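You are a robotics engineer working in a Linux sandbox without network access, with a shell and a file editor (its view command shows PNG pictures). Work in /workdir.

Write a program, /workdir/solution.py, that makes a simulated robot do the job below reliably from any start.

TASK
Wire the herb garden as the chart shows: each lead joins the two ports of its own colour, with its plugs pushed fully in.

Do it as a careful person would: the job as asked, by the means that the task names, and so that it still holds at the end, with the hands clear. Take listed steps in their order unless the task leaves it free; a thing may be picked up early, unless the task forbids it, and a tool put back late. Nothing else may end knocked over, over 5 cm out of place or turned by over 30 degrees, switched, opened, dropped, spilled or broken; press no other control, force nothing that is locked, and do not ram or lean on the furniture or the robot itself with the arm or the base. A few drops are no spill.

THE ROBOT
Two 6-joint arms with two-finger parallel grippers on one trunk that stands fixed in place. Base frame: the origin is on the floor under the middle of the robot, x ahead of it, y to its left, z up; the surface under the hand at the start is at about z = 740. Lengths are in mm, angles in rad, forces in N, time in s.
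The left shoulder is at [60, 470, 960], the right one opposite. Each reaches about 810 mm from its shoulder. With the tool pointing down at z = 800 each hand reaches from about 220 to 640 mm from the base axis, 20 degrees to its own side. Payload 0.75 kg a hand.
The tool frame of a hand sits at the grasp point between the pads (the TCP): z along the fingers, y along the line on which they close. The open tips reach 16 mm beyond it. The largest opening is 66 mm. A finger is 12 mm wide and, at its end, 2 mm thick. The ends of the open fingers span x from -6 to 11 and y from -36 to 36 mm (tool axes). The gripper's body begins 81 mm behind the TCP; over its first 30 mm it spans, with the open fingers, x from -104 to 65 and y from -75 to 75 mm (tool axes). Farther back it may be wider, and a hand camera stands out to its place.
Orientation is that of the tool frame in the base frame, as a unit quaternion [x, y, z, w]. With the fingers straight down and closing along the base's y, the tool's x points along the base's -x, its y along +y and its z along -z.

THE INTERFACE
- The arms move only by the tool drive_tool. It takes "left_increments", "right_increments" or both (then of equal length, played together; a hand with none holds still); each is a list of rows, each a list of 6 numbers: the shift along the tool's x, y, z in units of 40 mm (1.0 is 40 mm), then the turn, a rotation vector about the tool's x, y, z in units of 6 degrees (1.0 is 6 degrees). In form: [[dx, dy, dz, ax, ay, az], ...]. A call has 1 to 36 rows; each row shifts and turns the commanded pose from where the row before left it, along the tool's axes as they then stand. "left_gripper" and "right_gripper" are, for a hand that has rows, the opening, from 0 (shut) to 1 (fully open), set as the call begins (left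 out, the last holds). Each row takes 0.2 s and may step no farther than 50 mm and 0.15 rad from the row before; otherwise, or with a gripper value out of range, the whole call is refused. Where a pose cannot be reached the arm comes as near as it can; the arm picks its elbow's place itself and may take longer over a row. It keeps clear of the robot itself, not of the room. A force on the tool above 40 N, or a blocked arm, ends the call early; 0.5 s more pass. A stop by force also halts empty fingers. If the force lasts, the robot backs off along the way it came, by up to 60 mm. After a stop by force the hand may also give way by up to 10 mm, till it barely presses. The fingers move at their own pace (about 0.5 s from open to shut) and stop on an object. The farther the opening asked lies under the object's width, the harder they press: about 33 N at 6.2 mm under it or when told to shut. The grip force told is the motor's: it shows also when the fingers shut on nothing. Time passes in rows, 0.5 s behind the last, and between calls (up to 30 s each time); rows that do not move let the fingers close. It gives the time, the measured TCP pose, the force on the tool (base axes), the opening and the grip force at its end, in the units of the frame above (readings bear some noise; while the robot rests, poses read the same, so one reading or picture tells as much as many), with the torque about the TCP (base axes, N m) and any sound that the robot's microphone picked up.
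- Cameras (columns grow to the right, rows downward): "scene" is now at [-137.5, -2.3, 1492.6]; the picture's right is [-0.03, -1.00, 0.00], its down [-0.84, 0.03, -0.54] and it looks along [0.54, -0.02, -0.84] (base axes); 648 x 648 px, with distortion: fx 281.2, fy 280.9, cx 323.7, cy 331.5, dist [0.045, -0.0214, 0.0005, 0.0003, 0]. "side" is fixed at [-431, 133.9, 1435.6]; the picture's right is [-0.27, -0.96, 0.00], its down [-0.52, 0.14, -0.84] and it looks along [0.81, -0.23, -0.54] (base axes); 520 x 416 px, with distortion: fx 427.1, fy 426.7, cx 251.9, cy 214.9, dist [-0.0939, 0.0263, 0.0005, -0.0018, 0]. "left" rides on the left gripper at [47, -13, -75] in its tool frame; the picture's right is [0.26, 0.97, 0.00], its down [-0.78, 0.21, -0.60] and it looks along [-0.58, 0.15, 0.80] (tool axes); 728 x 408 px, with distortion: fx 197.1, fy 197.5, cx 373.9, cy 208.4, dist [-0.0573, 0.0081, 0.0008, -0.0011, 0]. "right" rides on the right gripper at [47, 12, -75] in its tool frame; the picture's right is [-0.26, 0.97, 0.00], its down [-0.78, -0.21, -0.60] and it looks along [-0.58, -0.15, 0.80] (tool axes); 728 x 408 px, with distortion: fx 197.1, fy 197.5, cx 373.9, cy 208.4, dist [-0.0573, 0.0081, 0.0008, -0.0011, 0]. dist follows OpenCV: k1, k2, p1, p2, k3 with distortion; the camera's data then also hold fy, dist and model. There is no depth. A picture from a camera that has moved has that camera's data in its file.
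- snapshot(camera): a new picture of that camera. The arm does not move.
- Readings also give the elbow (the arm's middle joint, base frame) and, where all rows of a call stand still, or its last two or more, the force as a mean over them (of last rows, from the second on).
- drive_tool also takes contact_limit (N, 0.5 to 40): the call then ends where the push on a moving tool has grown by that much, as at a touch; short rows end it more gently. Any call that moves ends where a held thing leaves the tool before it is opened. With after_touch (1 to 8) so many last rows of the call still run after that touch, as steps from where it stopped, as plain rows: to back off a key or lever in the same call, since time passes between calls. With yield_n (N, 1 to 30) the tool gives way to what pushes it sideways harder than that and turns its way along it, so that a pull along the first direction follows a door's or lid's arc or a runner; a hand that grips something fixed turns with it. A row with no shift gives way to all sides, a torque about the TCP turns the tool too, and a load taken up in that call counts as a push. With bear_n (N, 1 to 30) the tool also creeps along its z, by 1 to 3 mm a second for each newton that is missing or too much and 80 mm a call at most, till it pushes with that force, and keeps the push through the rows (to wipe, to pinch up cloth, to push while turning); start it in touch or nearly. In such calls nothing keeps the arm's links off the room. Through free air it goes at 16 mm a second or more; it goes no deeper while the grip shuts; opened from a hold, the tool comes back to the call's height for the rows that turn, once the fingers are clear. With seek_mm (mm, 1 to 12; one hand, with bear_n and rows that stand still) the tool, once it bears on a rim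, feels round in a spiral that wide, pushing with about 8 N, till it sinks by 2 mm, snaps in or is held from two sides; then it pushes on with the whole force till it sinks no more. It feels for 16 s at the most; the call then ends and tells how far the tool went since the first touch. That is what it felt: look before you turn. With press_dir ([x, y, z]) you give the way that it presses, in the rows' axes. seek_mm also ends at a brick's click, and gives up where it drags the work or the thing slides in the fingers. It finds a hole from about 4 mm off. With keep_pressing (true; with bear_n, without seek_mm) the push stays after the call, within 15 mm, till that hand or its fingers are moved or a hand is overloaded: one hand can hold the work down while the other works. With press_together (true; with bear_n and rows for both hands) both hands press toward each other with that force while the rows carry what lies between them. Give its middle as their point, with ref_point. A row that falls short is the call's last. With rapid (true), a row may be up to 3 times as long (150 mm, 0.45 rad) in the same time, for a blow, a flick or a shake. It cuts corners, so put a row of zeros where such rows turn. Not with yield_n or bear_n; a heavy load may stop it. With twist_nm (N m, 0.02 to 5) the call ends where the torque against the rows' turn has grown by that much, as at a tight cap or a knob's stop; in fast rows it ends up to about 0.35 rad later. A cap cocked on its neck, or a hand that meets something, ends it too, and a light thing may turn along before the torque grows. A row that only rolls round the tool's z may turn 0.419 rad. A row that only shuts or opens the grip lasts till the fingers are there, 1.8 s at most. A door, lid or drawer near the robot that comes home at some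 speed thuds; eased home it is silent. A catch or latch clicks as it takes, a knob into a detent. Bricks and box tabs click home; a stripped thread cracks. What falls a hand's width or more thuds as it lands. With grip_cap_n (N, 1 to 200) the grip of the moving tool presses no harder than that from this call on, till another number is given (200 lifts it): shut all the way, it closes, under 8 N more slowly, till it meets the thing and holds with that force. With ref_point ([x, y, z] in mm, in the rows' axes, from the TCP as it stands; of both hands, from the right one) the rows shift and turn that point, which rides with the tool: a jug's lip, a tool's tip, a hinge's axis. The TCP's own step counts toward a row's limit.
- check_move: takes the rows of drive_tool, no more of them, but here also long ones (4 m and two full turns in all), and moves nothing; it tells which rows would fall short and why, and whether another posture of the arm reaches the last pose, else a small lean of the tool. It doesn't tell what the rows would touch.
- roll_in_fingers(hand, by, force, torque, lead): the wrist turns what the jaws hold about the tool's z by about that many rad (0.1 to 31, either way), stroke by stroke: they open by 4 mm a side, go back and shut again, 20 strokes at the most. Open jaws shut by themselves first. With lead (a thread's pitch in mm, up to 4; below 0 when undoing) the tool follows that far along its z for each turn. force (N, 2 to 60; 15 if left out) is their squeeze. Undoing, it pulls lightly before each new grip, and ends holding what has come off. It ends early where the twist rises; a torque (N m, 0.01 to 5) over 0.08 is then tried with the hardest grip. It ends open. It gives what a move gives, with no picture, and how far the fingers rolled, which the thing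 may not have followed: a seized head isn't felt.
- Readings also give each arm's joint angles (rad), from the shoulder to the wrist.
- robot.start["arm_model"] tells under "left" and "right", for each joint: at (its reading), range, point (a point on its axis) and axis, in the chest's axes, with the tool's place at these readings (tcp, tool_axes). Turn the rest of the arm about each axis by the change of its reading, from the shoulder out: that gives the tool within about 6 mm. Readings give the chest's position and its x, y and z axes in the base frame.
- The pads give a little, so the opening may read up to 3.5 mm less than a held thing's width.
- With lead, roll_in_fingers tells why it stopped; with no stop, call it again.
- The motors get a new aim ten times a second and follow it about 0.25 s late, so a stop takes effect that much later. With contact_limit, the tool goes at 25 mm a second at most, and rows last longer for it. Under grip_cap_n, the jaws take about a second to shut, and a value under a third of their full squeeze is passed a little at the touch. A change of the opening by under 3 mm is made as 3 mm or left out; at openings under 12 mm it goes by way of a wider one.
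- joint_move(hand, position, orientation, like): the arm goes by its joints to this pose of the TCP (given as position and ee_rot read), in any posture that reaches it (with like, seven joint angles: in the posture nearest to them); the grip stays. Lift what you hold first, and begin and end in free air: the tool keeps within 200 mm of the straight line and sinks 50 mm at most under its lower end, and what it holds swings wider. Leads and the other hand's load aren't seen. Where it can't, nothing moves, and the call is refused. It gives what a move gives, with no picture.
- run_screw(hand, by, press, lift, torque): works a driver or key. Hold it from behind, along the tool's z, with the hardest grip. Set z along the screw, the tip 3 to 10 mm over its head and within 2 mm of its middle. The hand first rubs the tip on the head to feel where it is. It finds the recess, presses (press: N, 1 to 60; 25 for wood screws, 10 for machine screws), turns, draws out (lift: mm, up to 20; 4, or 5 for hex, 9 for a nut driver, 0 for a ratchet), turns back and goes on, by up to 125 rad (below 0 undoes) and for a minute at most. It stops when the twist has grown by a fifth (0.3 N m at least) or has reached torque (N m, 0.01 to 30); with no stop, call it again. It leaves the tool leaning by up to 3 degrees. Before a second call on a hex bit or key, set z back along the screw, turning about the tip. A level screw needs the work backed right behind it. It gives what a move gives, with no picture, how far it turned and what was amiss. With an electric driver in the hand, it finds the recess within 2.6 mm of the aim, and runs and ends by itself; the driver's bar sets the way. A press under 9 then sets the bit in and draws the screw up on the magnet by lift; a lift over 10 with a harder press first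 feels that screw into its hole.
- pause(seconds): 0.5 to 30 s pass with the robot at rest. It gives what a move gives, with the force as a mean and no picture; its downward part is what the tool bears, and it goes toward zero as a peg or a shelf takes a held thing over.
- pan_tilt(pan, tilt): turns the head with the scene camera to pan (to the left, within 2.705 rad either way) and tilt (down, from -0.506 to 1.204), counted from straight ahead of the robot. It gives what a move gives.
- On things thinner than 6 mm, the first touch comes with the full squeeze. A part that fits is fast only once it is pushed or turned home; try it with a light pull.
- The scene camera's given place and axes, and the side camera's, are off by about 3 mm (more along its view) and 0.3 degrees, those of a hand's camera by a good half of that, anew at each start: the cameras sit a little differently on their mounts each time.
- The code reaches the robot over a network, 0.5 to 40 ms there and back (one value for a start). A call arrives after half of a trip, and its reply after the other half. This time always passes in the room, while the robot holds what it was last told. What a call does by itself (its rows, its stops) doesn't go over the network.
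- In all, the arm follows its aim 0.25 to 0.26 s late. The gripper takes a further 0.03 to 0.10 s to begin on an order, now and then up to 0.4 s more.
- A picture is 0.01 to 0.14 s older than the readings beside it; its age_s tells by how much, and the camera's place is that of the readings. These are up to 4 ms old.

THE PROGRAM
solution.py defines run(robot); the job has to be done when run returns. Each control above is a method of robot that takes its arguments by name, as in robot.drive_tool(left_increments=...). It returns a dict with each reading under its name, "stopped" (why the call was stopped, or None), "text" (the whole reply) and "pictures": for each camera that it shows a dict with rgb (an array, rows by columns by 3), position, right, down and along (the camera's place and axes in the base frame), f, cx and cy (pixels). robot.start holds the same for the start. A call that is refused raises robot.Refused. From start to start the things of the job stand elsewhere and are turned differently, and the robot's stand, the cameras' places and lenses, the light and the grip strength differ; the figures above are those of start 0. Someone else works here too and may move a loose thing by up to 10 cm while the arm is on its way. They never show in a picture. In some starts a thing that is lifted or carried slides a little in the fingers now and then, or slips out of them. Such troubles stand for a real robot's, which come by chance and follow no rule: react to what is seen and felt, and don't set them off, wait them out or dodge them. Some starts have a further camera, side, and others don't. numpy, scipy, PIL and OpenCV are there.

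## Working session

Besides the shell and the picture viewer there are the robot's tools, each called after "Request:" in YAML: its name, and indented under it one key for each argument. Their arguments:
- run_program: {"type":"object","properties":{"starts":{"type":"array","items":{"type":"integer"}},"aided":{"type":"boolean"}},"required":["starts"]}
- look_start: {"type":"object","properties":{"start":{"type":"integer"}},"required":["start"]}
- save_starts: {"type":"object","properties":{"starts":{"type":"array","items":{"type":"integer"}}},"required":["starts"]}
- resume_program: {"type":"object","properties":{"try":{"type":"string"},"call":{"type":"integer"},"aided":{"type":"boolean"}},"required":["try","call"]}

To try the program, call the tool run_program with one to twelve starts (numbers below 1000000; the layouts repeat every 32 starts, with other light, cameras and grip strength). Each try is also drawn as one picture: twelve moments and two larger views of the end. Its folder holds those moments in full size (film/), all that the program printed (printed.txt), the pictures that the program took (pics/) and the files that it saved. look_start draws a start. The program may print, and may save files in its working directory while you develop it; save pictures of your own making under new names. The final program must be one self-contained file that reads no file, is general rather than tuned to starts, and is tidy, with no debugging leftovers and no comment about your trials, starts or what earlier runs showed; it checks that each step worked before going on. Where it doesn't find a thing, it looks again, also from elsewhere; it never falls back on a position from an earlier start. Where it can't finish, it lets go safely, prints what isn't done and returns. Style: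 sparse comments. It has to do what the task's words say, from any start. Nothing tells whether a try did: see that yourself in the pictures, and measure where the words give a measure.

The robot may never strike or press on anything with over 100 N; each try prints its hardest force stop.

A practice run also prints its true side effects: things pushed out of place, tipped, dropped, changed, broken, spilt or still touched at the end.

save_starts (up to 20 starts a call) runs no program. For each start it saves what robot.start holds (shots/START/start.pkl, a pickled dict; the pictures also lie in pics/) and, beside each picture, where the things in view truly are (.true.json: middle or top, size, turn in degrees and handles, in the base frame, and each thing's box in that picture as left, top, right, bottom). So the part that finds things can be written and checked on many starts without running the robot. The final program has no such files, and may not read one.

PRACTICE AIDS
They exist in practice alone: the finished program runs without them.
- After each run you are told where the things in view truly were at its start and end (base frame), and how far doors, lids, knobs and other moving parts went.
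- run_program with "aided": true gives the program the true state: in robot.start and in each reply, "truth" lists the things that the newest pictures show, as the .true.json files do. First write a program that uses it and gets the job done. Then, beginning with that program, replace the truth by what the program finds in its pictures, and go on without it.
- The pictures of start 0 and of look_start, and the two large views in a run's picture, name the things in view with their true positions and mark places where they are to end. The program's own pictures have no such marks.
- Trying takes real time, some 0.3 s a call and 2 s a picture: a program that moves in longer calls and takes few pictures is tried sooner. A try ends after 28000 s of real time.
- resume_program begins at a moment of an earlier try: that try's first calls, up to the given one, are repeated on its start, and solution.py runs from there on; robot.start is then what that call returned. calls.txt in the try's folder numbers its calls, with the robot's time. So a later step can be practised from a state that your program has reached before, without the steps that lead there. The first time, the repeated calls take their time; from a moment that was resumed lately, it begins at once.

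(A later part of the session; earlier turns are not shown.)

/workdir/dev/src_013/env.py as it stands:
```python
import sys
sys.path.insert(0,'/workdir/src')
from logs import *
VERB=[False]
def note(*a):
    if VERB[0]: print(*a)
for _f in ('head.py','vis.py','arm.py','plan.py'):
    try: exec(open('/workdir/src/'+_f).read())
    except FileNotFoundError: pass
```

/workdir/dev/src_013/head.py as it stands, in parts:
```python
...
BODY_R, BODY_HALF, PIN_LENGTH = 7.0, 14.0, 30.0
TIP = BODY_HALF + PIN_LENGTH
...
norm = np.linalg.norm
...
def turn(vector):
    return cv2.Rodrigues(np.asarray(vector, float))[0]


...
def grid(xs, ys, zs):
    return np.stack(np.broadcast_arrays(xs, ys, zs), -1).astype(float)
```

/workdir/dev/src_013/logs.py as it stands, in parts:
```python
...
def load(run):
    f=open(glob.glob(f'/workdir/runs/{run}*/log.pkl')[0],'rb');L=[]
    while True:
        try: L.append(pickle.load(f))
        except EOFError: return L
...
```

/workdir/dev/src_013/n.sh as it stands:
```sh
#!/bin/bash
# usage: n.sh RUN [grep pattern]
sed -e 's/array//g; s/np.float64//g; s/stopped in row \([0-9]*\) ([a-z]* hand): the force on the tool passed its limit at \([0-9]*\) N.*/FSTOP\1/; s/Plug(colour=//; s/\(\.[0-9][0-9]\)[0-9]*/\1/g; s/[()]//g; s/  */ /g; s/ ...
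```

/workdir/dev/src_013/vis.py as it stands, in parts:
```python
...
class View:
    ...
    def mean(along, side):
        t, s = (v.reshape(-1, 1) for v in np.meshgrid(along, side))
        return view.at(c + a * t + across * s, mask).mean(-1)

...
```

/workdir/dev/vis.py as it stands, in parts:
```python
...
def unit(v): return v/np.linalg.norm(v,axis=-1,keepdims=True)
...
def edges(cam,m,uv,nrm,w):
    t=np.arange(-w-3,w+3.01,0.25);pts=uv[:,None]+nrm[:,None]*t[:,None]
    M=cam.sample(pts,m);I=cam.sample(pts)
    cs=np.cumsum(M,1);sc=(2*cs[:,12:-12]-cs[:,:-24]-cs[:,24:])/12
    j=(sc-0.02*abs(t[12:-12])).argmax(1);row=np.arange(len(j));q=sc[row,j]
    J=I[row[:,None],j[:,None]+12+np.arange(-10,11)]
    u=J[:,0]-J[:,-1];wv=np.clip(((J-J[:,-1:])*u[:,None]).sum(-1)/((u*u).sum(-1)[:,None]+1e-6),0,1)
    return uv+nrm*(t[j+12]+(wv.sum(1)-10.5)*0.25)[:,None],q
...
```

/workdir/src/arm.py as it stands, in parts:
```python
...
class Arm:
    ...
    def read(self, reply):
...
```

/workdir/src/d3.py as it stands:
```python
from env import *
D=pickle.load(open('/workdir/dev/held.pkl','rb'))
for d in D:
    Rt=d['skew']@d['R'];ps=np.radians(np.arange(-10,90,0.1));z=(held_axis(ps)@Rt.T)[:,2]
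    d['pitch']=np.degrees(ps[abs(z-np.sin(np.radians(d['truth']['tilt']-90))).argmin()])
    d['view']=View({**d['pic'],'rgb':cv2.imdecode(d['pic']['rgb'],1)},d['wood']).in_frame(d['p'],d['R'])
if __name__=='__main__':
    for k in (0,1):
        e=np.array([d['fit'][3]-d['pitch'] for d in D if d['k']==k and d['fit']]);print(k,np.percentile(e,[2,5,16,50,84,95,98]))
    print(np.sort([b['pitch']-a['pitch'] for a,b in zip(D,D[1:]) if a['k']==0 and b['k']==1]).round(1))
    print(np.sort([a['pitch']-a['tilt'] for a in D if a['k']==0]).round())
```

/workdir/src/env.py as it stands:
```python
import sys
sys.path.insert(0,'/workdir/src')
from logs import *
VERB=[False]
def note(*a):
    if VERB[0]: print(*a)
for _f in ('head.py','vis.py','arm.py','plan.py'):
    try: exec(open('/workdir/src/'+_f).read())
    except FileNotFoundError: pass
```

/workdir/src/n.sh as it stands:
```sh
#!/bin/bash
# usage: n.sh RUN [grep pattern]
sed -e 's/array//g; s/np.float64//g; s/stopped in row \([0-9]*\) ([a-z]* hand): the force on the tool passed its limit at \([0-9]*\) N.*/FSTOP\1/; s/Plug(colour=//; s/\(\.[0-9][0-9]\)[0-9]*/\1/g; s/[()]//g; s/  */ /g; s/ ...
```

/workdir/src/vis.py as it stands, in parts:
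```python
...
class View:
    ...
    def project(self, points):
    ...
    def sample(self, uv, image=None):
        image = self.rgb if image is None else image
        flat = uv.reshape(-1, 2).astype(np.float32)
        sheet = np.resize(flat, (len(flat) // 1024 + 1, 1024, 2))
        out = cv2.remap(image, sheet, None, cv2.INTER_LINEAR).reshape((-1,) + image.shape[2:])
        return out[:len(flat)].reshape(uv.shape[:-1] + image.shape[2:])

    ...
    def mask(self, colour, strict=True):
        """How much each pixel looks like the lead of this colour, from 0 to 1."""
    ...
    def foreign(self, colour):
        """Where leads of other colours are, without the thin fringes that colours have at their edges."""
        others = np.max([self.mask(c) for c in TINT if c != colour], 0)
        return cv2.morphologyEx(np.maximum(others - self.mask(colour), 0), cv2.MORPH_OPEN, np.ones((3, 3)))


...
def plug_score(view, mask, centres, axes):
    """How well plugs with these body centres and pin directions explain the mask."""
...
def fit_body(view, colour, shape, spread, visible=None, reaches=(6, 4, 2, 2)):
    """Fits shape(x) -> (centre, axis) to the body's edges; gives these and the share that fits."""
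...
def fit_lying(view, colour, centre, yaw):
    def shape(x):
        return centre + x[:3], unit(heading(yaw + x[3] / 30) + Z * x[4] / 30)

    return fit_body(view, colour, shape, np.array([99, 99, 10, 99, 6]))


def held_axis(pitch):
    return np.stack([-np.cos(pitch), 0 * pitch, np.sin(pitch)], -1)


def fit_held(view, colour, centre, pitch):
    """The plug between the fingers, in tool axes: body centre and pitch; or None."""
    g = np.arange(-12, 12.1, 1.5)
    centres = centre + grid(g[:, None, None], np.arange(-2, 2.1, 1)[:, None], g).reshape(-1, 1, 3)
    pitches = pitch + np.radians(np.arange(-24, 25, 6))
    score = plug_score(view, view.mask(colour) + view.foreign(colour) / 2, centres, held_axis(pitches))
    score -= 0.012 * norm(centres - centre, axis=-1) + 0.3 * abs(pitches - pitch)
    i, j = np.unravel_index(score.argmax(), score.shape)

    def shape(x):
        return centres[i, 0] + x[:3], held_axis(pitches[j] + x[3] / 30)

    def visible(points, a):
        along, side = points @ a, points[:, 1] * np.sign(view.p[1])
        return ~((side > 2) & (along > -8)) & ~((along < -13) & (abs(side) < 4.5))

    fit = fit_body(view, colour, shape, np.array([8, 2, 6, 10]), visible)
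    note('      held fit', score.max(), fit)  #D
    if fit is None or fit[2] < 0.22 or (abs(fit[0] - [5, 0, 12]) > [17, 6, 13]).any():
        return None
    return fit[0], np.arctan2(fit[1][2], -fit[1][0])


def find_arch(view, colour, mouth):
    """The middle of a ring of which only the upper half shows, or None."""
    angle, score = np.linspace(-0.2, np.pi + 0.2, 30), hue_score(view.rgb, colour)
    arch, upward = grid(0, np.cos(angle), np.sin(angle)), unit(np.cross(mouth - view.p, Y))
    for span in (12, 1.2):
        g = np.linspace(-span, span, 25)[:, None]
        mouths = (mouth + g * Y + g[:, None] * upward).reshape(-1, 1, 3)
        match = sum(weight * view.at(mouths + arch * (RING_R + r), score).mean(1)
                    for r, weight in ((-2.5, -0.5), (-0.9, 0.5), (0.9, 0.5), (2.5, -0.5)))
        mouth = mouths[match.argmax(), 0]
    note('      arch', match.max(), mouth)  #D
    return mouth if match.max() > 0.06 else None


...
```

```bash
cd /workdir; for s in 3 4 5 6; do echo == $s; W=170 src/n.sh 017_start$s 'PLUG|MOVE|FAIL|RESULT'; done
```

```text
== 3
MOVE 'blue', centre=[515. , 54.5, 747. ], yaw=1.91 right [15. -34.] t 12.20
PLUG 'blue', centre=[413.5, 10.5, 747. ], yaw=2.25 right [37. -8. 12.] [560. -98. 782.] 3.07 t 57.50
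 RESULT blue 0.62 True [550, -100, 782, 89, 90] t 133.00
PLUG 'red', centre=[513. , -310.5, 747. ], yaw=4.89 right [30. 15. 18.] [560. -56. 782.] 5.76 t 140.80
 RESULT red 0.84 True [551, -58, 782, 90, 90] t 205.20
MOVE 'yellow', centre=[457. , 7.5, 747. ], yaw=1.38 right [30. 0.] t 212.60
PLUG 'yellow', centre=[369., 56., 747.], yaw=0.78 left [30. 0. -12.] [560. 114. 782.] 0.00 t 254.30
 RESULT yellow 2.24 False [551, 115, 782, 90, 90] t 316.70
 RESULT yellow 0.65 True [551, 115, 782, 92, 91] t 358.80
MOVE 'green', centre=[431., 259., 747.], yaw=1.38 left [15. 0.] t 365.40
PLUG 'green', centre=[387.5, 85.5, 747. ], yaw=2.25 right [30. -15. 0.] [560. -180. 782.] 6.09 t 409.30
 RESULT green 0.13 True [551, -184, 782, 95, 91] t 501.60
PLUG 'green', centre=[431. , -247.5, 747. ], yaw=4.63 right [30. 0. 0.] [560. -288. 782.] 0.00 t 509.00
 RESULT green 2.08 False [551, -290, 782, 90, 91] t 569.90
 RESULT green 1.63 True [551, -290, 782, 90, 90] t 582.80
PLUG 'blue', centre=[429. , -546.5, 747. ], yaw=4.87 right [30. 0. -6.] [560. -376. 782.] 0.00 t 588.70
 RESULT blue 0.25 True [551, -380, 782, 92, 90] t 644.10
PLUG 'yellow', centre=[385. , -213.5, 747. ], yaw=4.18 right [30. -8. 18.] [560. -14. 782.] 3.07 t 651.20
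 FAIL yellow no entry
PLUG 'yellow', centre=[361.5, -189.5, 747. ], yaw=4.10 right [30. -15. 18.] [560. -14. 782.] 5.76 t 699.70
 RESULT yellow 1.25 True [551, -16, 782, 90, 89] t 759.00
PLUG 'red', centre=[385. , 255.5, 747. ], yaw=1.75 left [30. 0. 0.] [560. 252. 782.] 0.00 t 766.00
 RESULT red 1.78 True [551, 250, 782, 90, 90] t 832.60
MOVE 'orange', centre=[319. , 249.5, 747. ], yaw=1.57 left [15. 0.] t 839.40
PLUG 'orange', centre=[357. , 125.5, 747. ], yaw=0.70 right [37. 0. 0.] [560. -140. 782.] 0.70 t 879.70
 FAIL orange unseen
PLUG 'orange', centre=[307. , -377.5, 747. ], yaw=4.18 right [30. 0. -12.] [560. -478. 782.] 0.00 t 901.60
 RESULT orange 0.79 True [551, -480, 782, 89, 90] t 959.70
PLUG 'orange', centre=[313. , 17.5, 747. ], yaw=1.57 right [30. 0. 12.] [560. -140. 782.] 0.00 t 966.70
 RESULT orange 3.86 False [547, -142, 782, 87, 89] t 1079.30
 RESULT orange 4.54 False [547, -142, 782, 87, 89] t 1166.40
 RESULT orange 4.24 False [547, -142, 782, 88, 89] t 1232.90
== 4
PLUG 'red', centre=[459. , -265.5, 747. ], yaw=4.81 right [37. 15. 18.] [512. -6. 782.] 5.76 t 7.70
 RESULT red 0.44 True [501, -8, 782, 87, 90] t 79.30
PLUG 'yellow', centre=[410.5, 133. , 747. ], yaw=1.57 left [30. 0. -18.] [512. 38. 782.] 0.03 t 87.50
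 RESULT yellow 1.89 True [500, 34, 782, 89, 90] t 150.90
PLUG 'yellow', centre=[401., -268., 747.], yaw=4.89 right [30. 0. 0.] [512. -704. 782.] 0.00 t 158.60
 FAIL yellow no port
PLUG 'green', centre=[367. , -179.5, 747. ], yaw=4.71 right [30. 0. 0.] [512. -236. 782.] 0.00 t 171.50
 RESULT green 0.87 True [500, -240, 782, 102, 89] t 266.50
PLUG 'orange', centre=[360.5, -374. , 747. ], yaw=4.71 right [30. 0. -18.] [512. -428. 782.] 0.00 t 272.50
 FAIL orange unseen
PLUG 'green', centre=[359., 61., 747.], yaw=1.30 right [30. 0. 0.] [512. -134. 782.] 0.00 t 298.40
 RESULT green 1.41 True [499, -134, 782, 91, 90] t 395.80
PLUG 'orange', centre=[394. , -3.5, 747. ], yaw=2.35 right [25. 0. 12.] [512. -88. 782.] 2.79 t 403.40
 FAIL orange no entry
PLUG 'orange', centre=[377., -30., 747.], yaw=2.35 right [30. 0. 12.] [512. -88. 782.] 0.00 t 523.60
 RESULT orange 13.35 False [485, -88, 780, 20, 139] t 603.00
PLUG 'red', centre=[355.5, 331. , 747. ], yaw=2.17 left [30. 0. 6.] [512. 304. 782.] 0.00 t 619.00
 RESULT red 0.06 True [501, 300, 782, 91, 90] t 682.70
PLUG 'yellow', centre=[399.5, -278.5, 747. ], yaw=5.15 right [30. 0. 0.] [512. -704. 782.] 0.00 t 689.80
 FAIL yellow no port
PLUG 'blue', centre=[322.5, -423.5, 747. ], yaw=4.89 right [30. 0. -6.] [512. -328. 782.] 0.00 t 702.60
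 RESULT blue -0.13 True [501, -330, 782, 82, 91] t 760.20
PLUG 'orange', centre=[385. , -398.5, 747. ], yaw=4.71 right [30. 0. -18.] [512. -428. 782.] 0.00 t 767.50
 RESULT orange -0.27 True [501, -430, 782, 90, 90] t 823.50
PLUG 'blue', centre=[311.5, 35.5, 747. ], yaw=1.54 right [30. 0. 18.] [512. -46. 782.] 0.00 t 831.00
 RESULT blue 0.62 True [501, -50, 782, 88, 90] t 896.50
PLUG 'yellow', centre=[399.5, -278.5, 747. ], yaw=5.07 right [30. 0. 0.] [512. -704. 782.] 0.00 t 904.60
 FAIL yellow no port
PLUG 'yellow', centre=[399.5, -278.5, 747. ], yaw=5.07 right [30. 0. 0.] [512. -704. 782.] 0.00 t 917.50
 FAIL yellow no port
PLUG 'yellow', centre=[400. , -279.5, 747. ], yaw=5.07 right [30. 0. 0.] [512. -704. 782.] 0.00 t 929.60
 FAIL yellow no port
PLUG 'yellow', centre=[401.5, -281. , 747. ], yaw=5.15 right [30. 0. 0.] [512. -704. 782.] 0.00 t 941.60
 FAIL yellow no port
PLUG 'yellow', centre=[400. , -279.5, 747. ], yaw=5.07 right [30. 0. 0.] [512. -704. 782.] 0.00 t 953.60
 FAIL yellow no port
PLUG 'yellow', centre=[400. , -279.5, 747. ], yaw=5.05 right [30. 0. 0.] [512. -704. 782.] 0.00 t 965.80
 FAIL yellow no port
PLUG 'yellow', centre=[400. , -279.5, 747. ], yaw=5.07 right [30. 0. 0.] [512. -704. 782.] 0.00 t 978.00
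 FAIL yellow no port
PLUG 'yellow', centre=[400. , -279.5, 747. ], yaw=5.07 right [30. 0. 0.] [512. -704. 782.] 0.00 t 990.00
 FAIL yellow no port
PLUG 'yellow', centre=[400.5, -280. , 747. ], yaw=5.13 right [30. 0. 0.] [512. -704. 782.] 0.00 t 1002.20
 FAIL yellow no port
PLUG 'yellow', centre=[400.5, -280. , 747. ], yaw=5.13 right [30. 0. 0.] [512. -704. 782.] 0.00 t 1014.20
 FAIL yellow no port
PLUG 'yellow', centre=[400. , -279.5, 747. ], yaw=5.07 right [30. 0. 0.] [512. -704. 782.] 0.00 t 1026.50
 FAIL yellow no port
PLUG 'yellow', centre=[400. , -279.5, 747. ], yaw=5.07 right [30. 0. 0.] [512. -704. 782.] 0.00 t 1038.70
 FAIL yellow no port
PLUG 'yellow', centre=[399.5, -279. , 747. ], yaw=5.07 right [30. 0. 0.] [512. -704. 782.] 0.00 t 1050.90
 FAIL yellow no port
PLUG 'yellow', centre=[401.5, -281. , 747. ], yaw=5.15 right [30. 0. 0.] [512. -704. 782.] 0.00 t 1062.90
 FAIL yellow no port
PLUG 'yellow', centre=[400. , -279.5, 747. ], yaw=5.07 right [30. 0. 0.] [512. -704. 782.] 0.00 t 1075.00
 FAIL yellow no port
PLUG 'yellow', centre=[401.5, -281. , 747. ], yaw=5.15 right [30. 0. 0.] [512. -704. 782.] 0.00 t 1087.00
 FAIL yellow no port
PLUG 'yellow', centre=[401. , -280.5, 747. ], yaw=5.15 right [30. 0. 0.] [512. -704. 782.] 0.00 t 1099.10
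 FAIL yellow no port
PLUG 'yellow', centre=[401.5, -281. , 747. ], yaw=5.15 right [30. 0. 0.] [512. -704. 782.] 0.00 t 1111.30
 FAIL yellow no port
PLUG 'yellow', centre=[400. , -279.5, 747. ], yaw=5.07 right [30. 0. 0.] [512. -704. 782.] 0.00 t 1123.40
 FAIL yellow no port
PLUG 'yellow', centre=[399.5, -278.5, 747. ], yaw=5.07 right [30. 0. 0.] [512. -704. 782.] 0.00 t 1135.80
 FAIL yellow no port
PLUG 'yellow', centre=[402.5, -282. , 747. ], yaw=5.15 right [30. 0. 0.] [512. -704. 782.] 0.00 t 1147.90
 FAIL yellow no port
PLUG 'yellow', centre=[400. , -279.5, 747. ], yaw=5.07 right [30. 0. 0.] [512. -704. 782.] 0.00 t 1159.90
 FAIL yellow no port
PLUG 'yellow', centre=[400. , -279.5, 747. ], yaw=5.07 right [30. 0. 0.] [512. -704. 782.] 0.00 t 1172.00
 FAIL yellow no port
PLUG 'yellow', centre=[400. , -279.5, 747. ], yaw=5.07 right [30. 0. 0.] [512. -704. 782.] 0.00 t 1183.90
 FAIL yellow no port
PLUG 'yellow', centre=[401., -280., 747.], yaw=5.15 right [30. 0. 0.] [512. -704. 782.] 0.00 t 1195.90
 FAIL yellow no port
PLUG 'yellow', centre=[400. , -279.5, 747. ], yaw=5.07 right [30. 0. 0.] [512. -704. 782.] 0.00 t 1208.10
 FAIL yellow no port
PLUG 'yellow', centre=[400. , -279.5, 747. ], yaw=5.07 right [30. 0. 0.] [512. -704. 782.] 0.00 t 1220.00
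 FAIL yellow no port
== 5
MOVE 'blue', centre=[468.5, -421. , 747. ], yaw=4.71 right [15. 18.] t 8.50
PLUG 'blue', centre=[385., -438., 747.], yaw=4.81 right [30. 0. -6.] [514. -330. 782.] 0.00 t 57.00
 RESULT blue 3.38 False [498, -330, 782, 88, 90] t 181.10
 RESULT blue 3.99 False [497, -330, 782, 85, 91] t 193.20
 RESULT blue 3.62 False [497, -330, 782, 85, 91] t 206.90
PLUG 'red', centre=[445., 291., 747.], yaw=1.57 left [30. -8. 6.] [514. 306. 782.] 3.07 t 212.60
 RESULT red 0.11 True [501, 300, 782, 105, 90] t 292.10
MOVE 'yellow', centre=[403., -280., 747.], yaw=4.79 right [15. 0.] t 298.60
PLUG 'yellow', centre=[319., -138., 747.], yaw=4.89 left [30. 0. -18.] [514. 38. 782.] 0.00 t 341.30
 FAIL yellow no entry
PLUG 'yellow', centre=[308., -18., 747.], yaw=5.13 left [30. 0. -18.] [514. 38. 782.] 2.61 t 455.20
 FAIL yellow no entry
PLUG 'yellow', centre=[296.5, -30.5, 747. ], yaw=4.53 left [30. 0. -18.] [514. 38. 782.] 0.00 t 495.90
 FAIL yellow no entry
PLUG 'yellow', centre=[295., -67., 747.], yaw=5.05 left [30. 0. -18.] [514. 38. 782.] 0.47 t 534.80
 FAIL yellow moved
PLUG 'yellow', centre=[395. , 145.5, 747. ], yaw=1.30 left [30. 0. 0.] [514. 170. 782.] 0.00 t 550.00
 RESULT yellow 2.06 False [501, 165, 782, 90, 90] t 615.70
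 RESULT yellow 0.93 True [501, 165, 782, 95, 89] t 628.20
PLUG 'blue', centre=[395. , 147.5, 747. ], yaw=1.57 right [37. -8. 18.] [514. -46. 782.] 5.03 t 634.30
 RESULT blue 3.45 False [497, -50, 782, 91, 90] t 726.10
 RESULT blue -0.08 True [501, -50, 782, 91, 90] t 746.60
PLUG 'red', centre=[385. , -201.5, 747. ], yaw=4.79 right [30. 0. 18.] [514. -4. 782.] 0.00 t 754.90
 RESULT red 0.64 True [501, -8, 782, 89, 90] t 814.00
MOVE 'green', centre=[377. , 259.5, 747. ], yaw=1.49 left [15. 0.] t 821.50
MOVE 'green', centre=[301., 172., 747.], yaw=2.17 left [0. 10.] t 864.60
MOVE 'green', centre=[296. , 129.5, 747. ], yaw=2.61 left [15. 0.] t 906.40
PLUG 'green', centre=[378.5, -91.5, 747. ], yaw=4.71 right [25. 0. 0.] [514. -238. 782.] 1.75 t 964.90
 RESULT green 1.47 True [501, -240, 782, 89, 90] t 1032.40
PLUG 'orange', centre=[355.5, -393. , 747. ], yaw=4.79 right [30. 0. -12.] [514. -430. 782.] 0.00 t 1039.10
 RESULT orange 0.51 True [501, -430, 782, 89, 90] t 1100.30
PLUG 'yellow', centre=[349.5, -146. , 747. ], yaw=4.81 left [37. 0. -18.] [514. 38. 782.] 0.80 t 1107.00
 FAIL yellow no entry
PLUG 'yellow', centre=[344.5, -31. , 747. ], yaw=5.31 left [30. 0. -18.] [514. 38. 782.] 0.96 t 1212.50
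 RESULT yellow 1.03 True [501, 34, 782, 90, 90] t 1260.90
PLUG 'orange', centre=[347. , 111.5, 747. ], yaw=1.65 right [30. 0. 12.] [514. -88. 782.] 0.00 t 1268.80
 RESULT orange 0.70 True [501, -92, 782, 84, 91] t 1334.70
== 6
MOVE 'red', centre=[481., 307., 747.], yaw=1.57 left [0. -26.] t 16.80
MOVE 'red', centre=[479. , -243.5, 747. ], yaw=4.71 right [0. 34.] t 67.90
MOVE 'green', centre=[457., 213., 747.], yaw=1.38 left [0. -18.] t 127.10
PLUG 'green', centre=[351. , 63.5, 747. ], yaw=1.20 right [30. 0. 0.] [504. -180. 782.] 0.00 t 175.90
 RESULT green 0.73 True [501, -184, 782, 92, 90] t 242.90
MOVE 'yellow', centre=[451. , 17.5, 747. ], yaw=1.49 left [0. -18.] t 250.60
PLUG 'yellow', centre=[365., 64., 747.], yaw=1.57 left [25. -8. -6.] [504. 116. 782.] 5.89 t 298.70
 RESULT yellow 2.03 False [501, 115, 782, 90, 90] t 359.40
 RESULT yellow 1.16 True [501, 115, 782, 88, 91] t 372.20
PLUG 'yellow', centre=[418.5, -221.5, 747. ], yaw=4.89 right [37. 8. 18.] [504. -14. 782.] 4.43 t 378.50
 RESULT yellow 1.99 True [501, -16, 782, 88, 90] t 443.20
PLUG 'red', centre=[397. , 225.5, 747. ], yaw=1.57 left [30. 0. 0.] [504. 252. 782.] 0.00 t 452.20
 RESULT red 1.73 True [501, 250, 782, 90, 90] t 515.30
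PLUG 'blue', centre=[386.5, 125.5, 747. ], yaw=1.38 right [37. 0. 0.] [504. -98. 782.] 1.59 t 522.80
 RESULT blue 2.89 False [498, -100, 782, 90, 90] t 643.40
 RESULT blue 3.12 False [498, -100, 782, 91, 90] t 655.00
 RESULT blue 3.08 False [498, -100, 782, 90, 90] t 669.40
MOVE 'orange', centre=[353., 258., 747.], yaw=1.49 left [15. 0.] t 676.10
PLUG 'orange', centre=[303., 130., 747.], yaw=1.12 right [30. 0. 0.] [504. -140. 782.] 0.00 t 717.40
 RESULT orange 0.89 True [501, -142, 782, 90, 91] t 779.30
PLUG 'blue', centre=[345., -429., 747.], yaw=4.63 right [30. 0. -6.] [504. -376. 782.] 0.00 t 787.00
 RESULT blue 2.12 False [501, -380, 782, 90, 90] t 851.80
 RESULT blue 1.45 True [501, -380, 782, 90, 90] t 863.60
PLUG 'green', centre=[334.5, -120. , 747. ], yaw=6.88 right [30. 0. 0.] [504. -288. 782.] 2.39 t 869.90
 FAIL green turned
MOVE 'green', centre=[334.5, -118.5, 747. ], yaw=-2.19 right [-15. 10.] t 886.90
 FAIL green unseen
PLUG 'red', centre=[333.5, -180.5, 747. ], yaw=2.95 right [30. 0. 18.] [504. -56. 782.] 0.00 t 905.90
 RESULT red 0.45 True [501, -58, 782, 90, 90] t 987.90
PLUG 'orange', centre=[271., -384., 747.], yaw=5.57 right [25. -8. -12.] [504. -478. 782.] 5.90 t 995.60
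 RESULT orange 1.48 True [501, -480, 782, 90, 90] t 1072.30
```

```bash
cd /workdir; cat src/d6.py src/d8.py src/d9.py src/logs.py src/build.py; ls runs/017_start5 runs/017_start5/film; cat runs/017_start5/printed.txt | head -30; python3 - <<'E'
import json
d=json.load(open('/workdir/shots/0/pics/'+[f for f in __import__('os').listdir('/workdir/shots/0/pics') if 'scene' in f and 'true' in f][0]))
print(str(d)[:3000])
E
```

```text
from d3 import *
PIN_R=2.75
def front_edges(view, logs, rear, pitch, P):
    a = held_axis(pitch)
    c = rear + BODY_HALF * a
    up = unit(np.cross(a, np.cross(view.p - c, a)))
    across = np.cross(a, up)
    angle = np.linspace(-1.2, 1.2, 11)[:, None]
    arc = np.cos(angle) * up + np.sin(angle) * across
    rim, end = view.project(c + BODY_HALF * a + BODY_R * arc), view.project(c + TIP * a + P['r'] * arc)
    way = unit(np.diff(view.project(np.array([c, c + TIP * a])), axis=0)[0])
    def edge(uv, normals):
        d = view.sample(uv + P['w'] * normals, logs) - view.sample(uv - P['w'] * normals, logs)
        return np.tanh(norm(d, axis=-1) / P['s'])
    def normals(uv): return unit(np.gradient(uv, axis=0)[:, ::-1] * [1, -1])
    s_rim = edge(rim, normals(rim)).mean()
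    showing = (end[5] - rim[5]) @ way
    s_end = edge(end, normals(end)).mean()
    beyond = view.project(c + TIP * a + P['r'] * arc * 0.6)+ 3.0*way
    s_bey = edge(beyond, normals(end)).mean()
    return s_rim, s_end, s_bey, showing
def features(view,P):
    lg=np.log(cv2.GaussianBlur(view.rgb,(0,0),0.6)+10);m=lg.mean(-1,keepdims=True)
    return (lg-m)*P['c']+m
def scan(d,P,prior):
    v=d['view'];c=np.array(d['fit'][:3]);rear=c-BODY_HALF*held_axis(np.radians(d['fit'][3]));F=features(v,P)
    ps=np.arange(10,58,0.5);S=np.array([front_edges(v,F,rear,np.radians(p),P) for p in ps])
    vis=np.clip((S[:,3]-1)/3,0,1)
    sc=S[:,0]+P['e']*(vis*(S[:,1]-P['b']*S[:,2])+(1-vis)*0.3)-P['p']*np.log1p(((ps-prior)/5)**2)
    return ps[sc.argmax()]
if __name__=='__main__':
  base=dict(r=2.2,w=1.25,s=0.4,c=3,e=1,b=0.5,p=0.1)
  rng=np.random.default_rng(0)
  for ch in [{},dict(s=0.2),dict(s=0.8),dict(c=1.5),dict(c=5,s=0.6),dict(b=0),dict(b=1),dict(p=0),dict(p=0.2),dict(e=0),dict(e=2)]:
    P={**base,**ch};out=[]
    for k in (0,1):
        rng=np.random.default_rng(0)
        E=np.array([scan(d,P,d['pitch']+rng.normal()*4)-d['pitch'] for d in D if d['k']==k and d['fit'] and d['pitch']>10]);out.append(np.percentile(E,[2,5,16,50,84,95,98]).round(1))
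    print(ch,*out)
# dataset of lying pictures
from env import *
import re,sys
D=[]
num=lambda s:list(map(float,re.findall(r'-?\d+\.?\d*',s)))
for f in sorted(glob.glob('/workdir/runs/01[7-9]*/notes.txt')):
    run=f[14:].split('/')[0];L=load(run);T=open(f).read().replace('array','').replace('np.float64','').split('\n')
    skew={'left':np.eye(3),'right':np.eye(3)};wood={};cur=[]
    def pose(n,cam):
        while cam+'_position' not in L[n][2]: n-=1
        q=L[n][2];return np.array(q[cam+'_position']),Rotation.from_quat(q[cam+'_ee_rot']).as_matrix(),q
    for l in T:
        s=l.strip()
        if s.startswith('ports [') : face=float(re.search(r'\[(\d+)\.',s)[1])
        if l.startswith(('PLUG','MOVE')): col=re.search(r"'(\w+)'",l)[1];cur=[];seen=-1
        if s.startswith('pic'):
            n,cam=int(s.split()[1]),s.split()[2]
            if cam!='scene' and cam not in wood: wood[cam]=View(pic(L[n][2])).balance(face)
        if s.startswith('skew'): skew[cam]=turn(np.radians(num(s)))@skew[cam]
        if s.startswith('lying') and seen!=n:
            seen=n;v=num(s);p,R,q=pose(n,cam)
            tr=sorted([t for t in q['truth'] if t['name']==col+' plug'],key=lambda t:norm(np.array(v[1:4])-t['centre']))
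            cur.append(dict(run=run,n=n,k=len(cur),col=col,cam=cam,pic=L[n][2]['pictures'][cam],p=p,skew=skew[cam],wood=wood[cam],c0=np.array(v[1:4]),yaw0=np.radians(v[4]),fit=v[5:],truth=tr[0] if tr else None));D.append(cur[-1])
        if s.startswith('held (') and cur:
            m=n
            while not(L[m][0]=='drive_tool' and L[m][1].get(cam+'_gripper')==0): m-=1
            p,R,_=pose(m,cam);ref=p+skew[cam]@R@np.array(num(s)[:3])
            for d in cur: d['ref']=ref
            cur=[]
pickle.dump(D,open('/workdir/dev/lying.pkl','wb'));print(len(D))
for run in sorted({d['run'] for d in D}):
    for cam in ('left','right'): print(run,cam,np.array([d['ref'][2]-d['truth']['centre'][2] for d in D if d['k']==2 and 'ref' in d and d['run']==run and d['cam']==cam]).round(),'| fit',np.array([d['fit'][2]-d['ref'][2] for d in D if d['k']==2 and 'ref' in d and d['run']==run and d['cam']==cam]).round())
from env import *
D=pickle.load(open('/workdir/dev/lying.pkl','rb'))
for d in D: d['view']=View({**d['pic'],'rgb':cv2.imdecode(d['pic']['rgb'],1)},d['wood']).turned(d['skew'],d['p'])
def vis(points,a):
    along=points@a;return ~((abs(along)>13)&(abs(points@unit(np.cross(a,Z)))<3))
import sys
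for zs,ps,V in ((10,6,None),(4,6,None),(2.5,6,None),(2.5,3,None),(4,6,vis)):
    E=[];z=None
    for d in D:
        if d['k']==0: z=745
        v=d['view'];c=v.p+(d['c0']-v.p)*(z-v.p[2])/(d['c0'][2]-v.p[2])
        def shape(x): return c + x[:3], unit(heading(d['yaw0'] + x[3] / 30) + Z * x[4] / 30)
        fit=fit_body(v,d['col'],shape,np.array([99,99,zs,99,ps]),V)
        v.masks={}
        if fit is None: continue
        z=fit[0][2]
        if d['n']==645 and '6' in d['run'][-1]: print('645',fit)
        if 'ref' in d: E.append((d['k'],(fit[0]-d['ref'])@fit[1],fit[0][2]-d['ref'][2],np.degrees(np.arcsin(fit[1][2]))-(d['truth']['tilt']-90),fit[2],d['truth']['tilt']))
    E=np.array(E);print(zs,ps,V is not None)
    for k in (0,2): print('  ',k,*[np.percentile(E[E[:,0]==k,j],[0,5,50,95,100]).round(1) for j in (1,2,3)],np.percentile(E[E[:,0]==k,4],[0,5,50]))
    print('   tilted',E[(abs(E[:,5]-90)>5)&(E[:,0]==2)][:,[5,3]].ravel().round())
import pickle,glob,numpy as np,cv2
np.set_printoptions(precision=2,suppress=True,linewidth=200)
def load(run):
    f=open(glob.glob(f'/workdir/runs/{run}*/log.pkl')[0],'rb');L=[]
    while True:
        try: L.append(pickle.load(f))
        except EOFError: return L
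def pic(r,c=None):
    P=r['pictures'];p=P[c or next(iter(P))]
    return {**p,'rgb':cv2.imdecode(p['rgb'],1)} if np.ndim(p['rgb'])<3 else p
import sys,re
final='--final' in sys.argv
files=[a for a in sys.argv[1:] if not a.startswith('--')]
if not final: files.insert(1,'dbg.py')
src=''.join(open('/workdir/src/'+f).read() for f in files)
if final: src=re.sub(r'(?m)^.*#D\n','',src)
open('/workdir/solution.py','w').write(src)
runs/017_start5:
calls.txt
film
film.png
log.pkl
notes.txt
pics
printed.txt
solution.py

runs/017_start5/film:
00_0s.png
01_63s.png
02_111s.png
03_213s.png
04_315s.png
05_496s.png
06_579s.png
07_755s.png
08_906s.png
09_1107s.png
10_1269s.png
11_1342s.png
Not done: the green port at y = -132 has no plug pushed home.
Not done: the blue port at y = -330 has no plug pushed home.
{'time_s': 0.0, 'things': [{'name': 'red lead', 'centre': [387.0, -70.0, 743.0], 'corners': [[376.0, 198.0, 747.0], [376.0, 198.0, 747.0], [388.0, -337.0, 747.0], [388.0, -337.0, 747.0]], 'top_z': 748.0, 'box': [257, 315, 421, 327]}, {'name': 'red plug', 'centre': [376.0, 230.0, 747.0], 'size': [14.0, 14.0, 68.0], 'yaw': 1.0, 'tilt': 90, 'foot_top_z': [739.0, 755.0], 'box': [236, 323, 257, 329]}, {'name': 'red plug', 'centre': [385.0, -369.0, 747.0], 'size': [14.0, 14.0, 68.0], 'yaw': 175.0, 'tilt': 90, 'foot_top_z': [739.0, 755.0], 'box': [421, 316, 443, 321]}, {'name': 'yellow lead', 'centre': [341.0, -231.0, 745.0], 'corners': [[407.0, -70.0, 747.0], [329.0, -408.0, 747.0], [329.0, -408.0, 747.0], [407.0, -70.0, 747.0]], 'top_z': 748.0, 'box': [339, 316, 449, 338]}, {'name': 'yellow plug', 'centre': [426.0, -44.0, 747.0], 'size': [14.0, 14.0, 68.0], 'yaw': 142.0, 'tilt': 90, 'foot_top_z': [739.0, 755.0], 'box': [323, 306, 340, 317]}, {'name': 'yellow plug', 'centre': [332.0, -440.0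, 747.0], 'size': [14.0, 14.0, 68.0], 'yaw': 7.0, 'tilt': 90, 'foot_top_z': [739.0, 755.0], 'box': [448, 330, 470, 335]}, {'name': 'green lead', 'centre': [332.0, -101.0, 745.0], 'corners': [[344.0, 64.0, 747.0], [309.0, -265.0, 747.0], [309.0, -265.0, 747.0], [344.0, 64.0, 747.0]], 'top_z': 748.0, 'box': [299, 329, 404, 343]}, {'name': 'green plug', 'centre': [339.0, 96.0, 747.0], 'size': [14.0, 14.0, 68.0], 'yaw': 10.0, 'tilt': 90, 'foot_top_z': [739.0, 755.0], 'box': [277, 332, 299, 337]}, {'name': 'green plug', 'centre': [311.0, -297.0, 747.0], 'size': [14.0, 14.0, 68.0], 'yaw': -178.0, 'tilt': 90, 'foot_top_z': [739.0, 755.0], 'box': [404, 336, 426, 342]}, {'name': 'blue lead', 'centre': [329.0, -175.0, 743.0], 'corners': [[290.0, 77.0, 747.0], [290.0, 77.0, 747.0], [372.0, -427.0, 747.0], [372.0, -427.0, 747.0]], 'top_z': 748.0, 'box': [294, 321, 451, 349]}, {'name': 'blue plug', 'centre': [286.0, 108.0, 747.0], 'size': [14.0, 14.0, 68.0], 'yaw': 8.0, 'tilt': 90, 'foot_top_z': [739.0, 755.0], 'box': [272, 346, 294, 353]}, {'name': 'blue plug', 'centre': [377.0, -458.0, 747.0], 'size': [14.0, 14.0, 68.0], 'yaw': -172.0, 'tilt': 90, 'foot_top_z': [739.0, 755.0], 'box': [450, 318, 471, 323]}, {'name': 'orange lead', 'centre': [250.0, -66.0, 743.0], 'corners': [[253.0, 218.0, 747.0], [253.0, 218.0, 747.0], [245.0, -350.0, 747.0], [245.0, -350.0, 747.0]], 'top_z': 748.0, 'box': [246, 355, 437, 363]}, {'name': 'orange plug', 'centre': [253.0, 250.0, 747.0], 'size': [14.0, 14.0, 68.0], 'yaw': 0.0, 'tilt': 90, 'foot_top_z': [739.0, 755.0], 'box': [223, 358, 247, 364]}, {'name': 'orange plug', 'centre': [245.0, -382.0, 747.0], 'size': [14.0, 14.0, 68.0], 'yaw': 179.0, 'tilt': 90, 'foot_top_z': [739.0, 755.0], 'box': [437, 355, 459, 359]}]}
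```

View /workdir/start0/pics/000_scene.png

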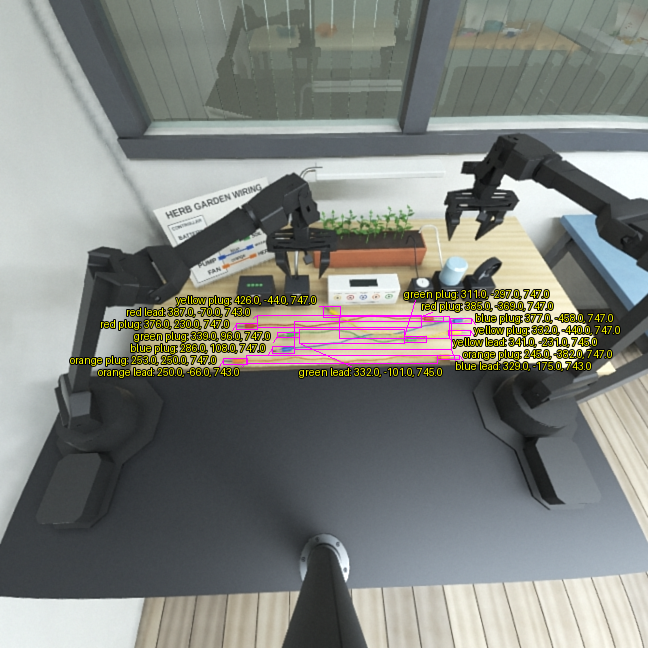

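```bash
cd /workdir; python3 - <<'E'
import cv2,glob,numpy as np
ims=[]
for s in (4,5,6):
    f=sorted(glob.glob(f'runs/017_start{s}/film/*.png'))
    a=[cv2.imread(f[i]) for i in (0,-1)]
    print(a[0].shape)
    ims.append(np.hstack(a))
cv2.imwrite('dev/v.png',np.vstack(ims))
E
```

```text
(400, 640, 3)
(400, 640, 3)
(400, 640, 3)
```

View /workdir/dev/v.png

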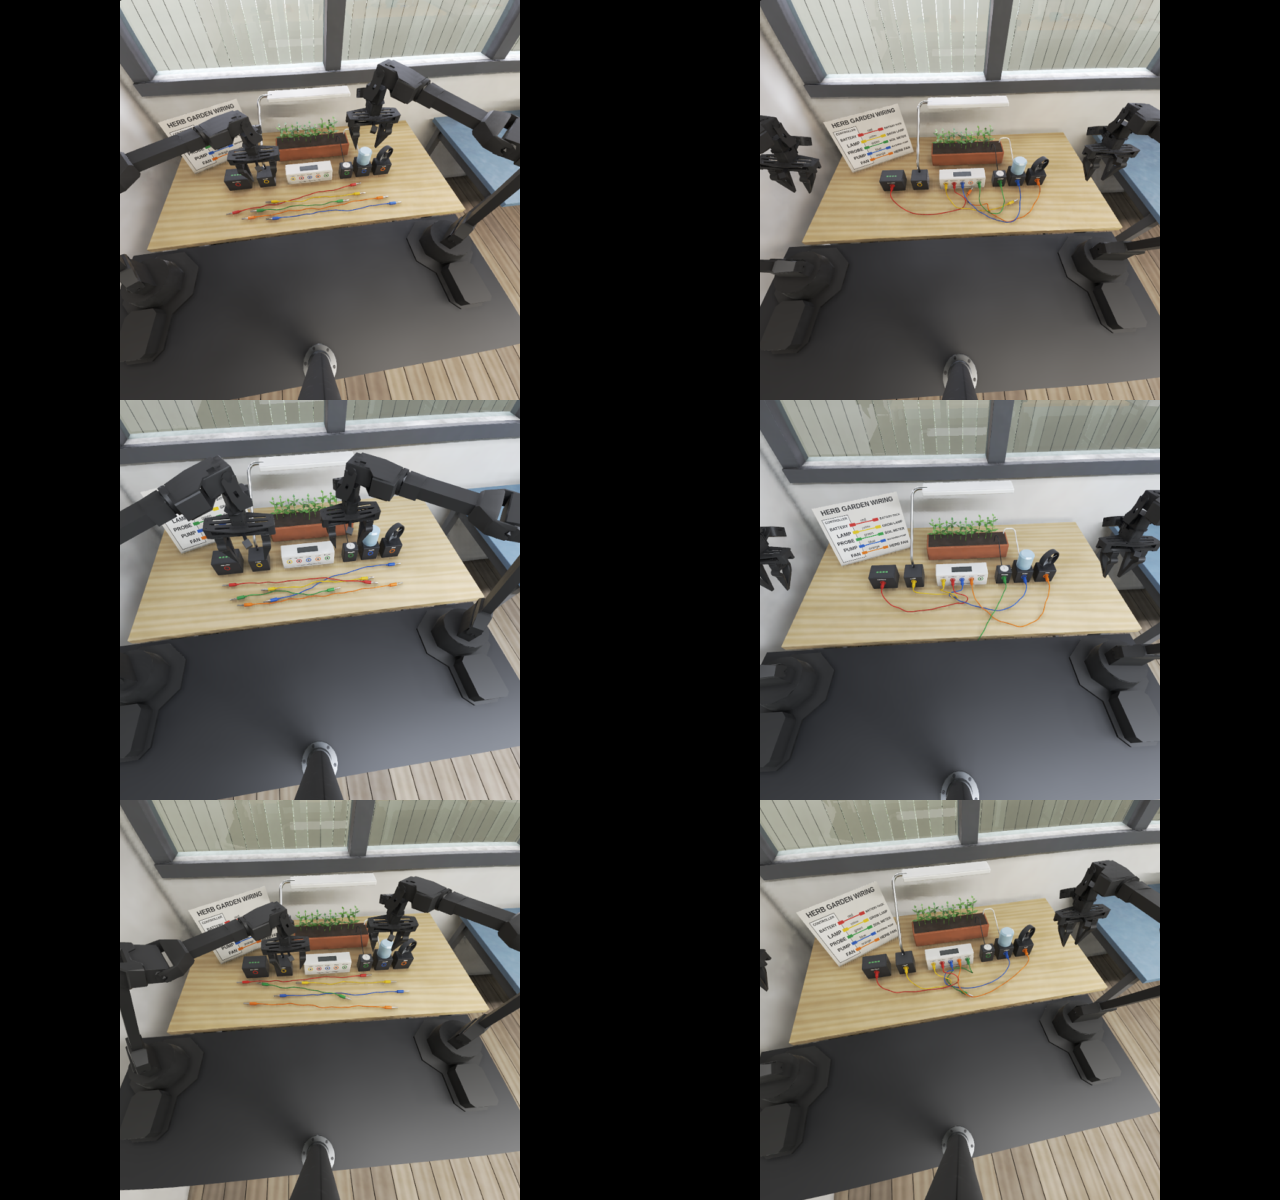

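```bash
cd /workdir/src; python3 - <<'E'
s=open('vis.py').read()
old=s[s.index('def fit_held('):s.index('def find_arch(')]
new='''def find_pitch(view, rear, expected):
    """Turns a held plug round its rear end till its front rim, and then its pin's end, lie on edges."""
    logs = np.log(cv2.GaussianBlur(view.rgb, (0, 0), 0.6) + 10)
    features = 3 * logs - 2 * logs.mean(-1, keepdims=True)
    angle = np.linspace(-1.2, 1.2, 11)[:, None]

    def edge(uv):
        normals = 1.25 * unit(np.gradient(uv, axis=0)[:, ::-1] * [1, -1])
        step = view.sample(uv + normals, features) - view.sample(uv - normals, features)
        return np.tanh(2 * norm(step, axis=-1)).mean()

    def scores(pitch):
        a = held_axis(pitch)
        c = rear + BODY_HALF * a
        up = unit(np.cross(a, np.cross(view.p - c, a)))
        arc = np.cos(angle) * up + np.sin(angle) * np.cross(a, up)
        rim, end, inner = (view.project(c + along * a + r * arc) for along, r in
                           ((BODY_HALF, BODY_R), (TIP, 2.2), (TIP, 1.3)))
        way = unit(view.project(c[None] + TIP * a)[0] - view.project(c[None])[0])
        showing = np.clip(((end[5] - rim[5]) @ way - 1) / 3, 0, 1)
        return edge(rim), showing * (edge(end) - 0.3 * edge(inner + 3 * way) - 0.3)

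    pitches = expected + np.radians(np.arange(-24, 24.1, 0.5))
    rim, pin = np.array([scores(pitch) for pitch in pitches]).T
    off = np.degrees(pitches - expected)
    off -= off[(rim - 0.1 * np.log1p((off / 5) ** 2)).argmax()]
    return pitches[(rim + pin - 0.15 * np.log1p((off / 2) ** 2) - 9 * (abs(off) > 4.1)).argmax()]


def fit_held(view, colour, centre, pitch):
    """The plug between the fingers, in tool axes: body centre and pitch; or None."""
    g = np.arange(-12, 12.1, 1.5)
    centres = centre + grid(g[:, None, None], np.arange(-2, 2.1, 1)[:, None], g).reshape(-1, 1, 3)
    pitches = pitch + np.radians(np.arange(-24, 25, 6))
    score = plug_score(view, view.mask(colour) + view.foreign(colour) / 2, centres, held_axis(pitches))
    score -= CP * norm(centres - centre, axis=-1) + PP * abs(pitches - pitch)
    i, j = np.unravel_index(score.argmax(), score.shape)

    def shape(x):
        return centres[i, 0] + x[:3], held_axis(pitches[j] + x[3] / 30)

    def visible(points, a):
        along, side = points @ a, points[:, 1] * np.sign(view.p[1])
        return ~((side > 2) & (along > -8)) & ~((along < -13) & (abs(side) < 4.5))

    fit = fit_body(view, colour, shape, np.array(SP), visible)
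    note('      held fit', score.max(), fit)  #D
    if fit is None or fit[2] < 0.22 or (abs(fit[0] - [2, 0, 14]) > [19, 6, 15]).any():
        return None
    rear = fit[0] - BODY_HALF * fit[1]
    pitch = find_pitch(view, rear, pitch)
    return rear + BODY_HALF * held_axis(pitch), pitch


'''
s=s.replace(old,'CP,PP,SP=0.012,0.3,[8,2,6,10]\n'+new)
s=s.replace("np.array([99, 99, 10, 99, 6]))","np.array([99, 99, 4, 99, 6]))")
open('vis.py','w').write(s)
E
cat > d10.py <<'E'
from d3 import *
import env
for cp,pp,sp in ((0.012,0.3,[8,2,6,10]),(0.012,0.6,[8,2,4,2]),(0.012,0.6,[4,1.5,2,1.5]),(0.02,1.0,[4,1.5,1.5,1])):
    env.CP,env.PP,env.SP=cp,pp,sp
    out={}
    rng=np.random.default_rng(0)
    for n,d in enumerate(D):
        if d['k']>1 or not d['fit'] or d['pitch']<10: continue
        if d['k']==0: ref=np.array(d['fit'][:3])
        f=fit_held(d['view'],d['col'],ref*[1,0.5,1]+rng.normal(size=3)*[2,0.5,1.5],np.radians(d['pitch']+rng.normal()*3));d['view'].masks={}
        out[n]=f
    print(cp,pp,sp,'none',sum(f is None for f in out.values()))
    for k in (0,1):
        print('  ',k,np.percentile([np.degrees(f[1])-D[n]['pitch'] for n,f in out.items() if f and D[n]['k']==k],[0,2,5,16,50,84,95,98,100]).round(1))
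    tip=lambda f:f[0]+TIP*held_axis(f[1])
    E=np.array([(tip(out[n+1])-tip(f))@turn(Y*np.radians(D[n]['pitch'])) for n,f in out.items() if f and D[n]['k']==0 and out.get(n+1) and D[n+1]['k']==1 and abs(D[n+1]['pitch']-D[n]['pitch'])<2])
    print('   tip k1-k0',len(E),*np.percentile(E,[0,5,16,50,84,95,100],axis=0).T.round(1))
E
time python3 d10.py; python3 d3.py
```

```text
0.012 0.3 [8, 2, 6, 10] none 3
   0 [-4.8 -3.1 -2.4 -1.6 -0.2  1.3  3.   5.5  8.1]
   1 [-7.1 -5.1 -3.3 -1.9 -1.   0.2  1.3  2.   7.9]
   tip k1-k0 61 [-2.9 -1.7 -1.2 -0.2  1.4  1.9  3.8] [-1.1 -0.6 -0.4  0.   0.4  0.7  1.3] [-5.  -1.5 -1.2  0.   0.8  2.3  4.2]
0.012 0.6 [8, 2, 4, 2] none 5
   0 [-4.8 -3.3 -2.4 -1.7 -0.5  1.1  1.7  4.2  6.6]
   1 [-6.1 -4.  -3.3 -2.1 -0.9  0.5  1.4  2.8  4.4]
   tip k1-k0 59 [-3.5 -1.9 -1.4 -0.3  1.4  2.3  3. ] [-1.3 -0.5 -0.4  0.   0.4  0.8  0.9] [-3.1 -1.9 -1.3 -0.3  0.9  2.2  2.5]
0.012 0.6 [4, 1.5, 2, 1.5] none 11
   0 [-5.3 -4.1 -3.  -1.7 -0.1  1.3  3.6  6.2 10.3]
   1 [-6.6 -5.  -4.  -2.4 -1.   0.4  1.5  3.1  3.4]
   tip k1-k0 53 [-5.8 -3.1 -2.  -0.3  1.7  2.7  4. ] [-1.4 -0.7 -0.5  0.   0.5  1.   1.3] [-6.4 -2.3 -1.3 -0.3  0.8  2.2  2.5]
0.02 1.0 [4, 1.5, 1.5, 1] none 10
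   0 [-5.8 -3.  -2.4 -1.9 -0.1  1.3  3.2  5.3  6.5]
   1 [-6.6 -4.9 -3.9 -2.5 -1.   0.6  1.7  2.9  4.9]
   tip k1-k0 53 [-3.7 -3.2 -2.1 -0.7  1.4  1.9  2.6] [-1.3 -0.7 -0.5  0.   0.5  0.6  0.9] [-3.5 -1.9 -1.  -0.2  1.   2.1  2.9]
0 [-2.58 -2.09 -1.02  1.2   2.74  6.02  8.16]
1 [-8.93 -6.08 -1.6   0.3   3.18  6.62 22.61]
[-3.9 -3.6 -3.4 -3.1 -2.9 -2.8 -2.  -1.8 -1.7 -1.7 -1.5 -1.5 -1.4 -1.4 -1.4 -1.3 -1.2 -1.2 -1.2 -1.2 -1.1 -0.8 -0.8 -0.7 -0.7 -0.5 -0.5 -0.4 -0.4 -0.4 -0.4 -0.3 -0.3 -0.2  0.   0.1  0.2  0.2  0.2
  0.2  0.2  0.3  0.3  0.4  0.4  0.4  0.5  0.5  0.5  0.5  0.5  0.6  0.6  0.6  0.6  0.6  0.8  0.9  0.9  1.   1.   1.   1.1  1.1  1.1  1.1  1.1  1.1  1.2  1.3  1.4  1.5  1.6  1.9  2.1  2.1  2.3  2.8
  3.   3.2  3.3  5.1  9.2 11.2 15.1]
[-32.  -8.  -4.  -2.  -1.  -1.  -1.  -1.  -1.  -1.  -1.  -1.  -1.  -1.  -1.  -1.  -1.  -0.  -0.  -0.  -0.  -0.  -0.  -0.  -0.  -0.  -0.  -0.  -0.  -0.  -0.  -0.  -0.  -0.  -0.  -0.  -0.  -0.  -0.
  -0.  -0.  -0.  -0.  -0.  -0.  -0.  -0.   0.   0.   0.   0.   0.   0.   0.   0.   0.   0.   0.   0.   0.   0.   0.   0.   0.   0.   1.   1.   1.   1.   1.   1.   2.   2.   2.   2.   2.   3.   3.
   3.   8.   8.  10.  10.  12.  13.  14.  19.  20.]
real	1m58.532s
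user	1m40.082s
sys	0m17.044s
```

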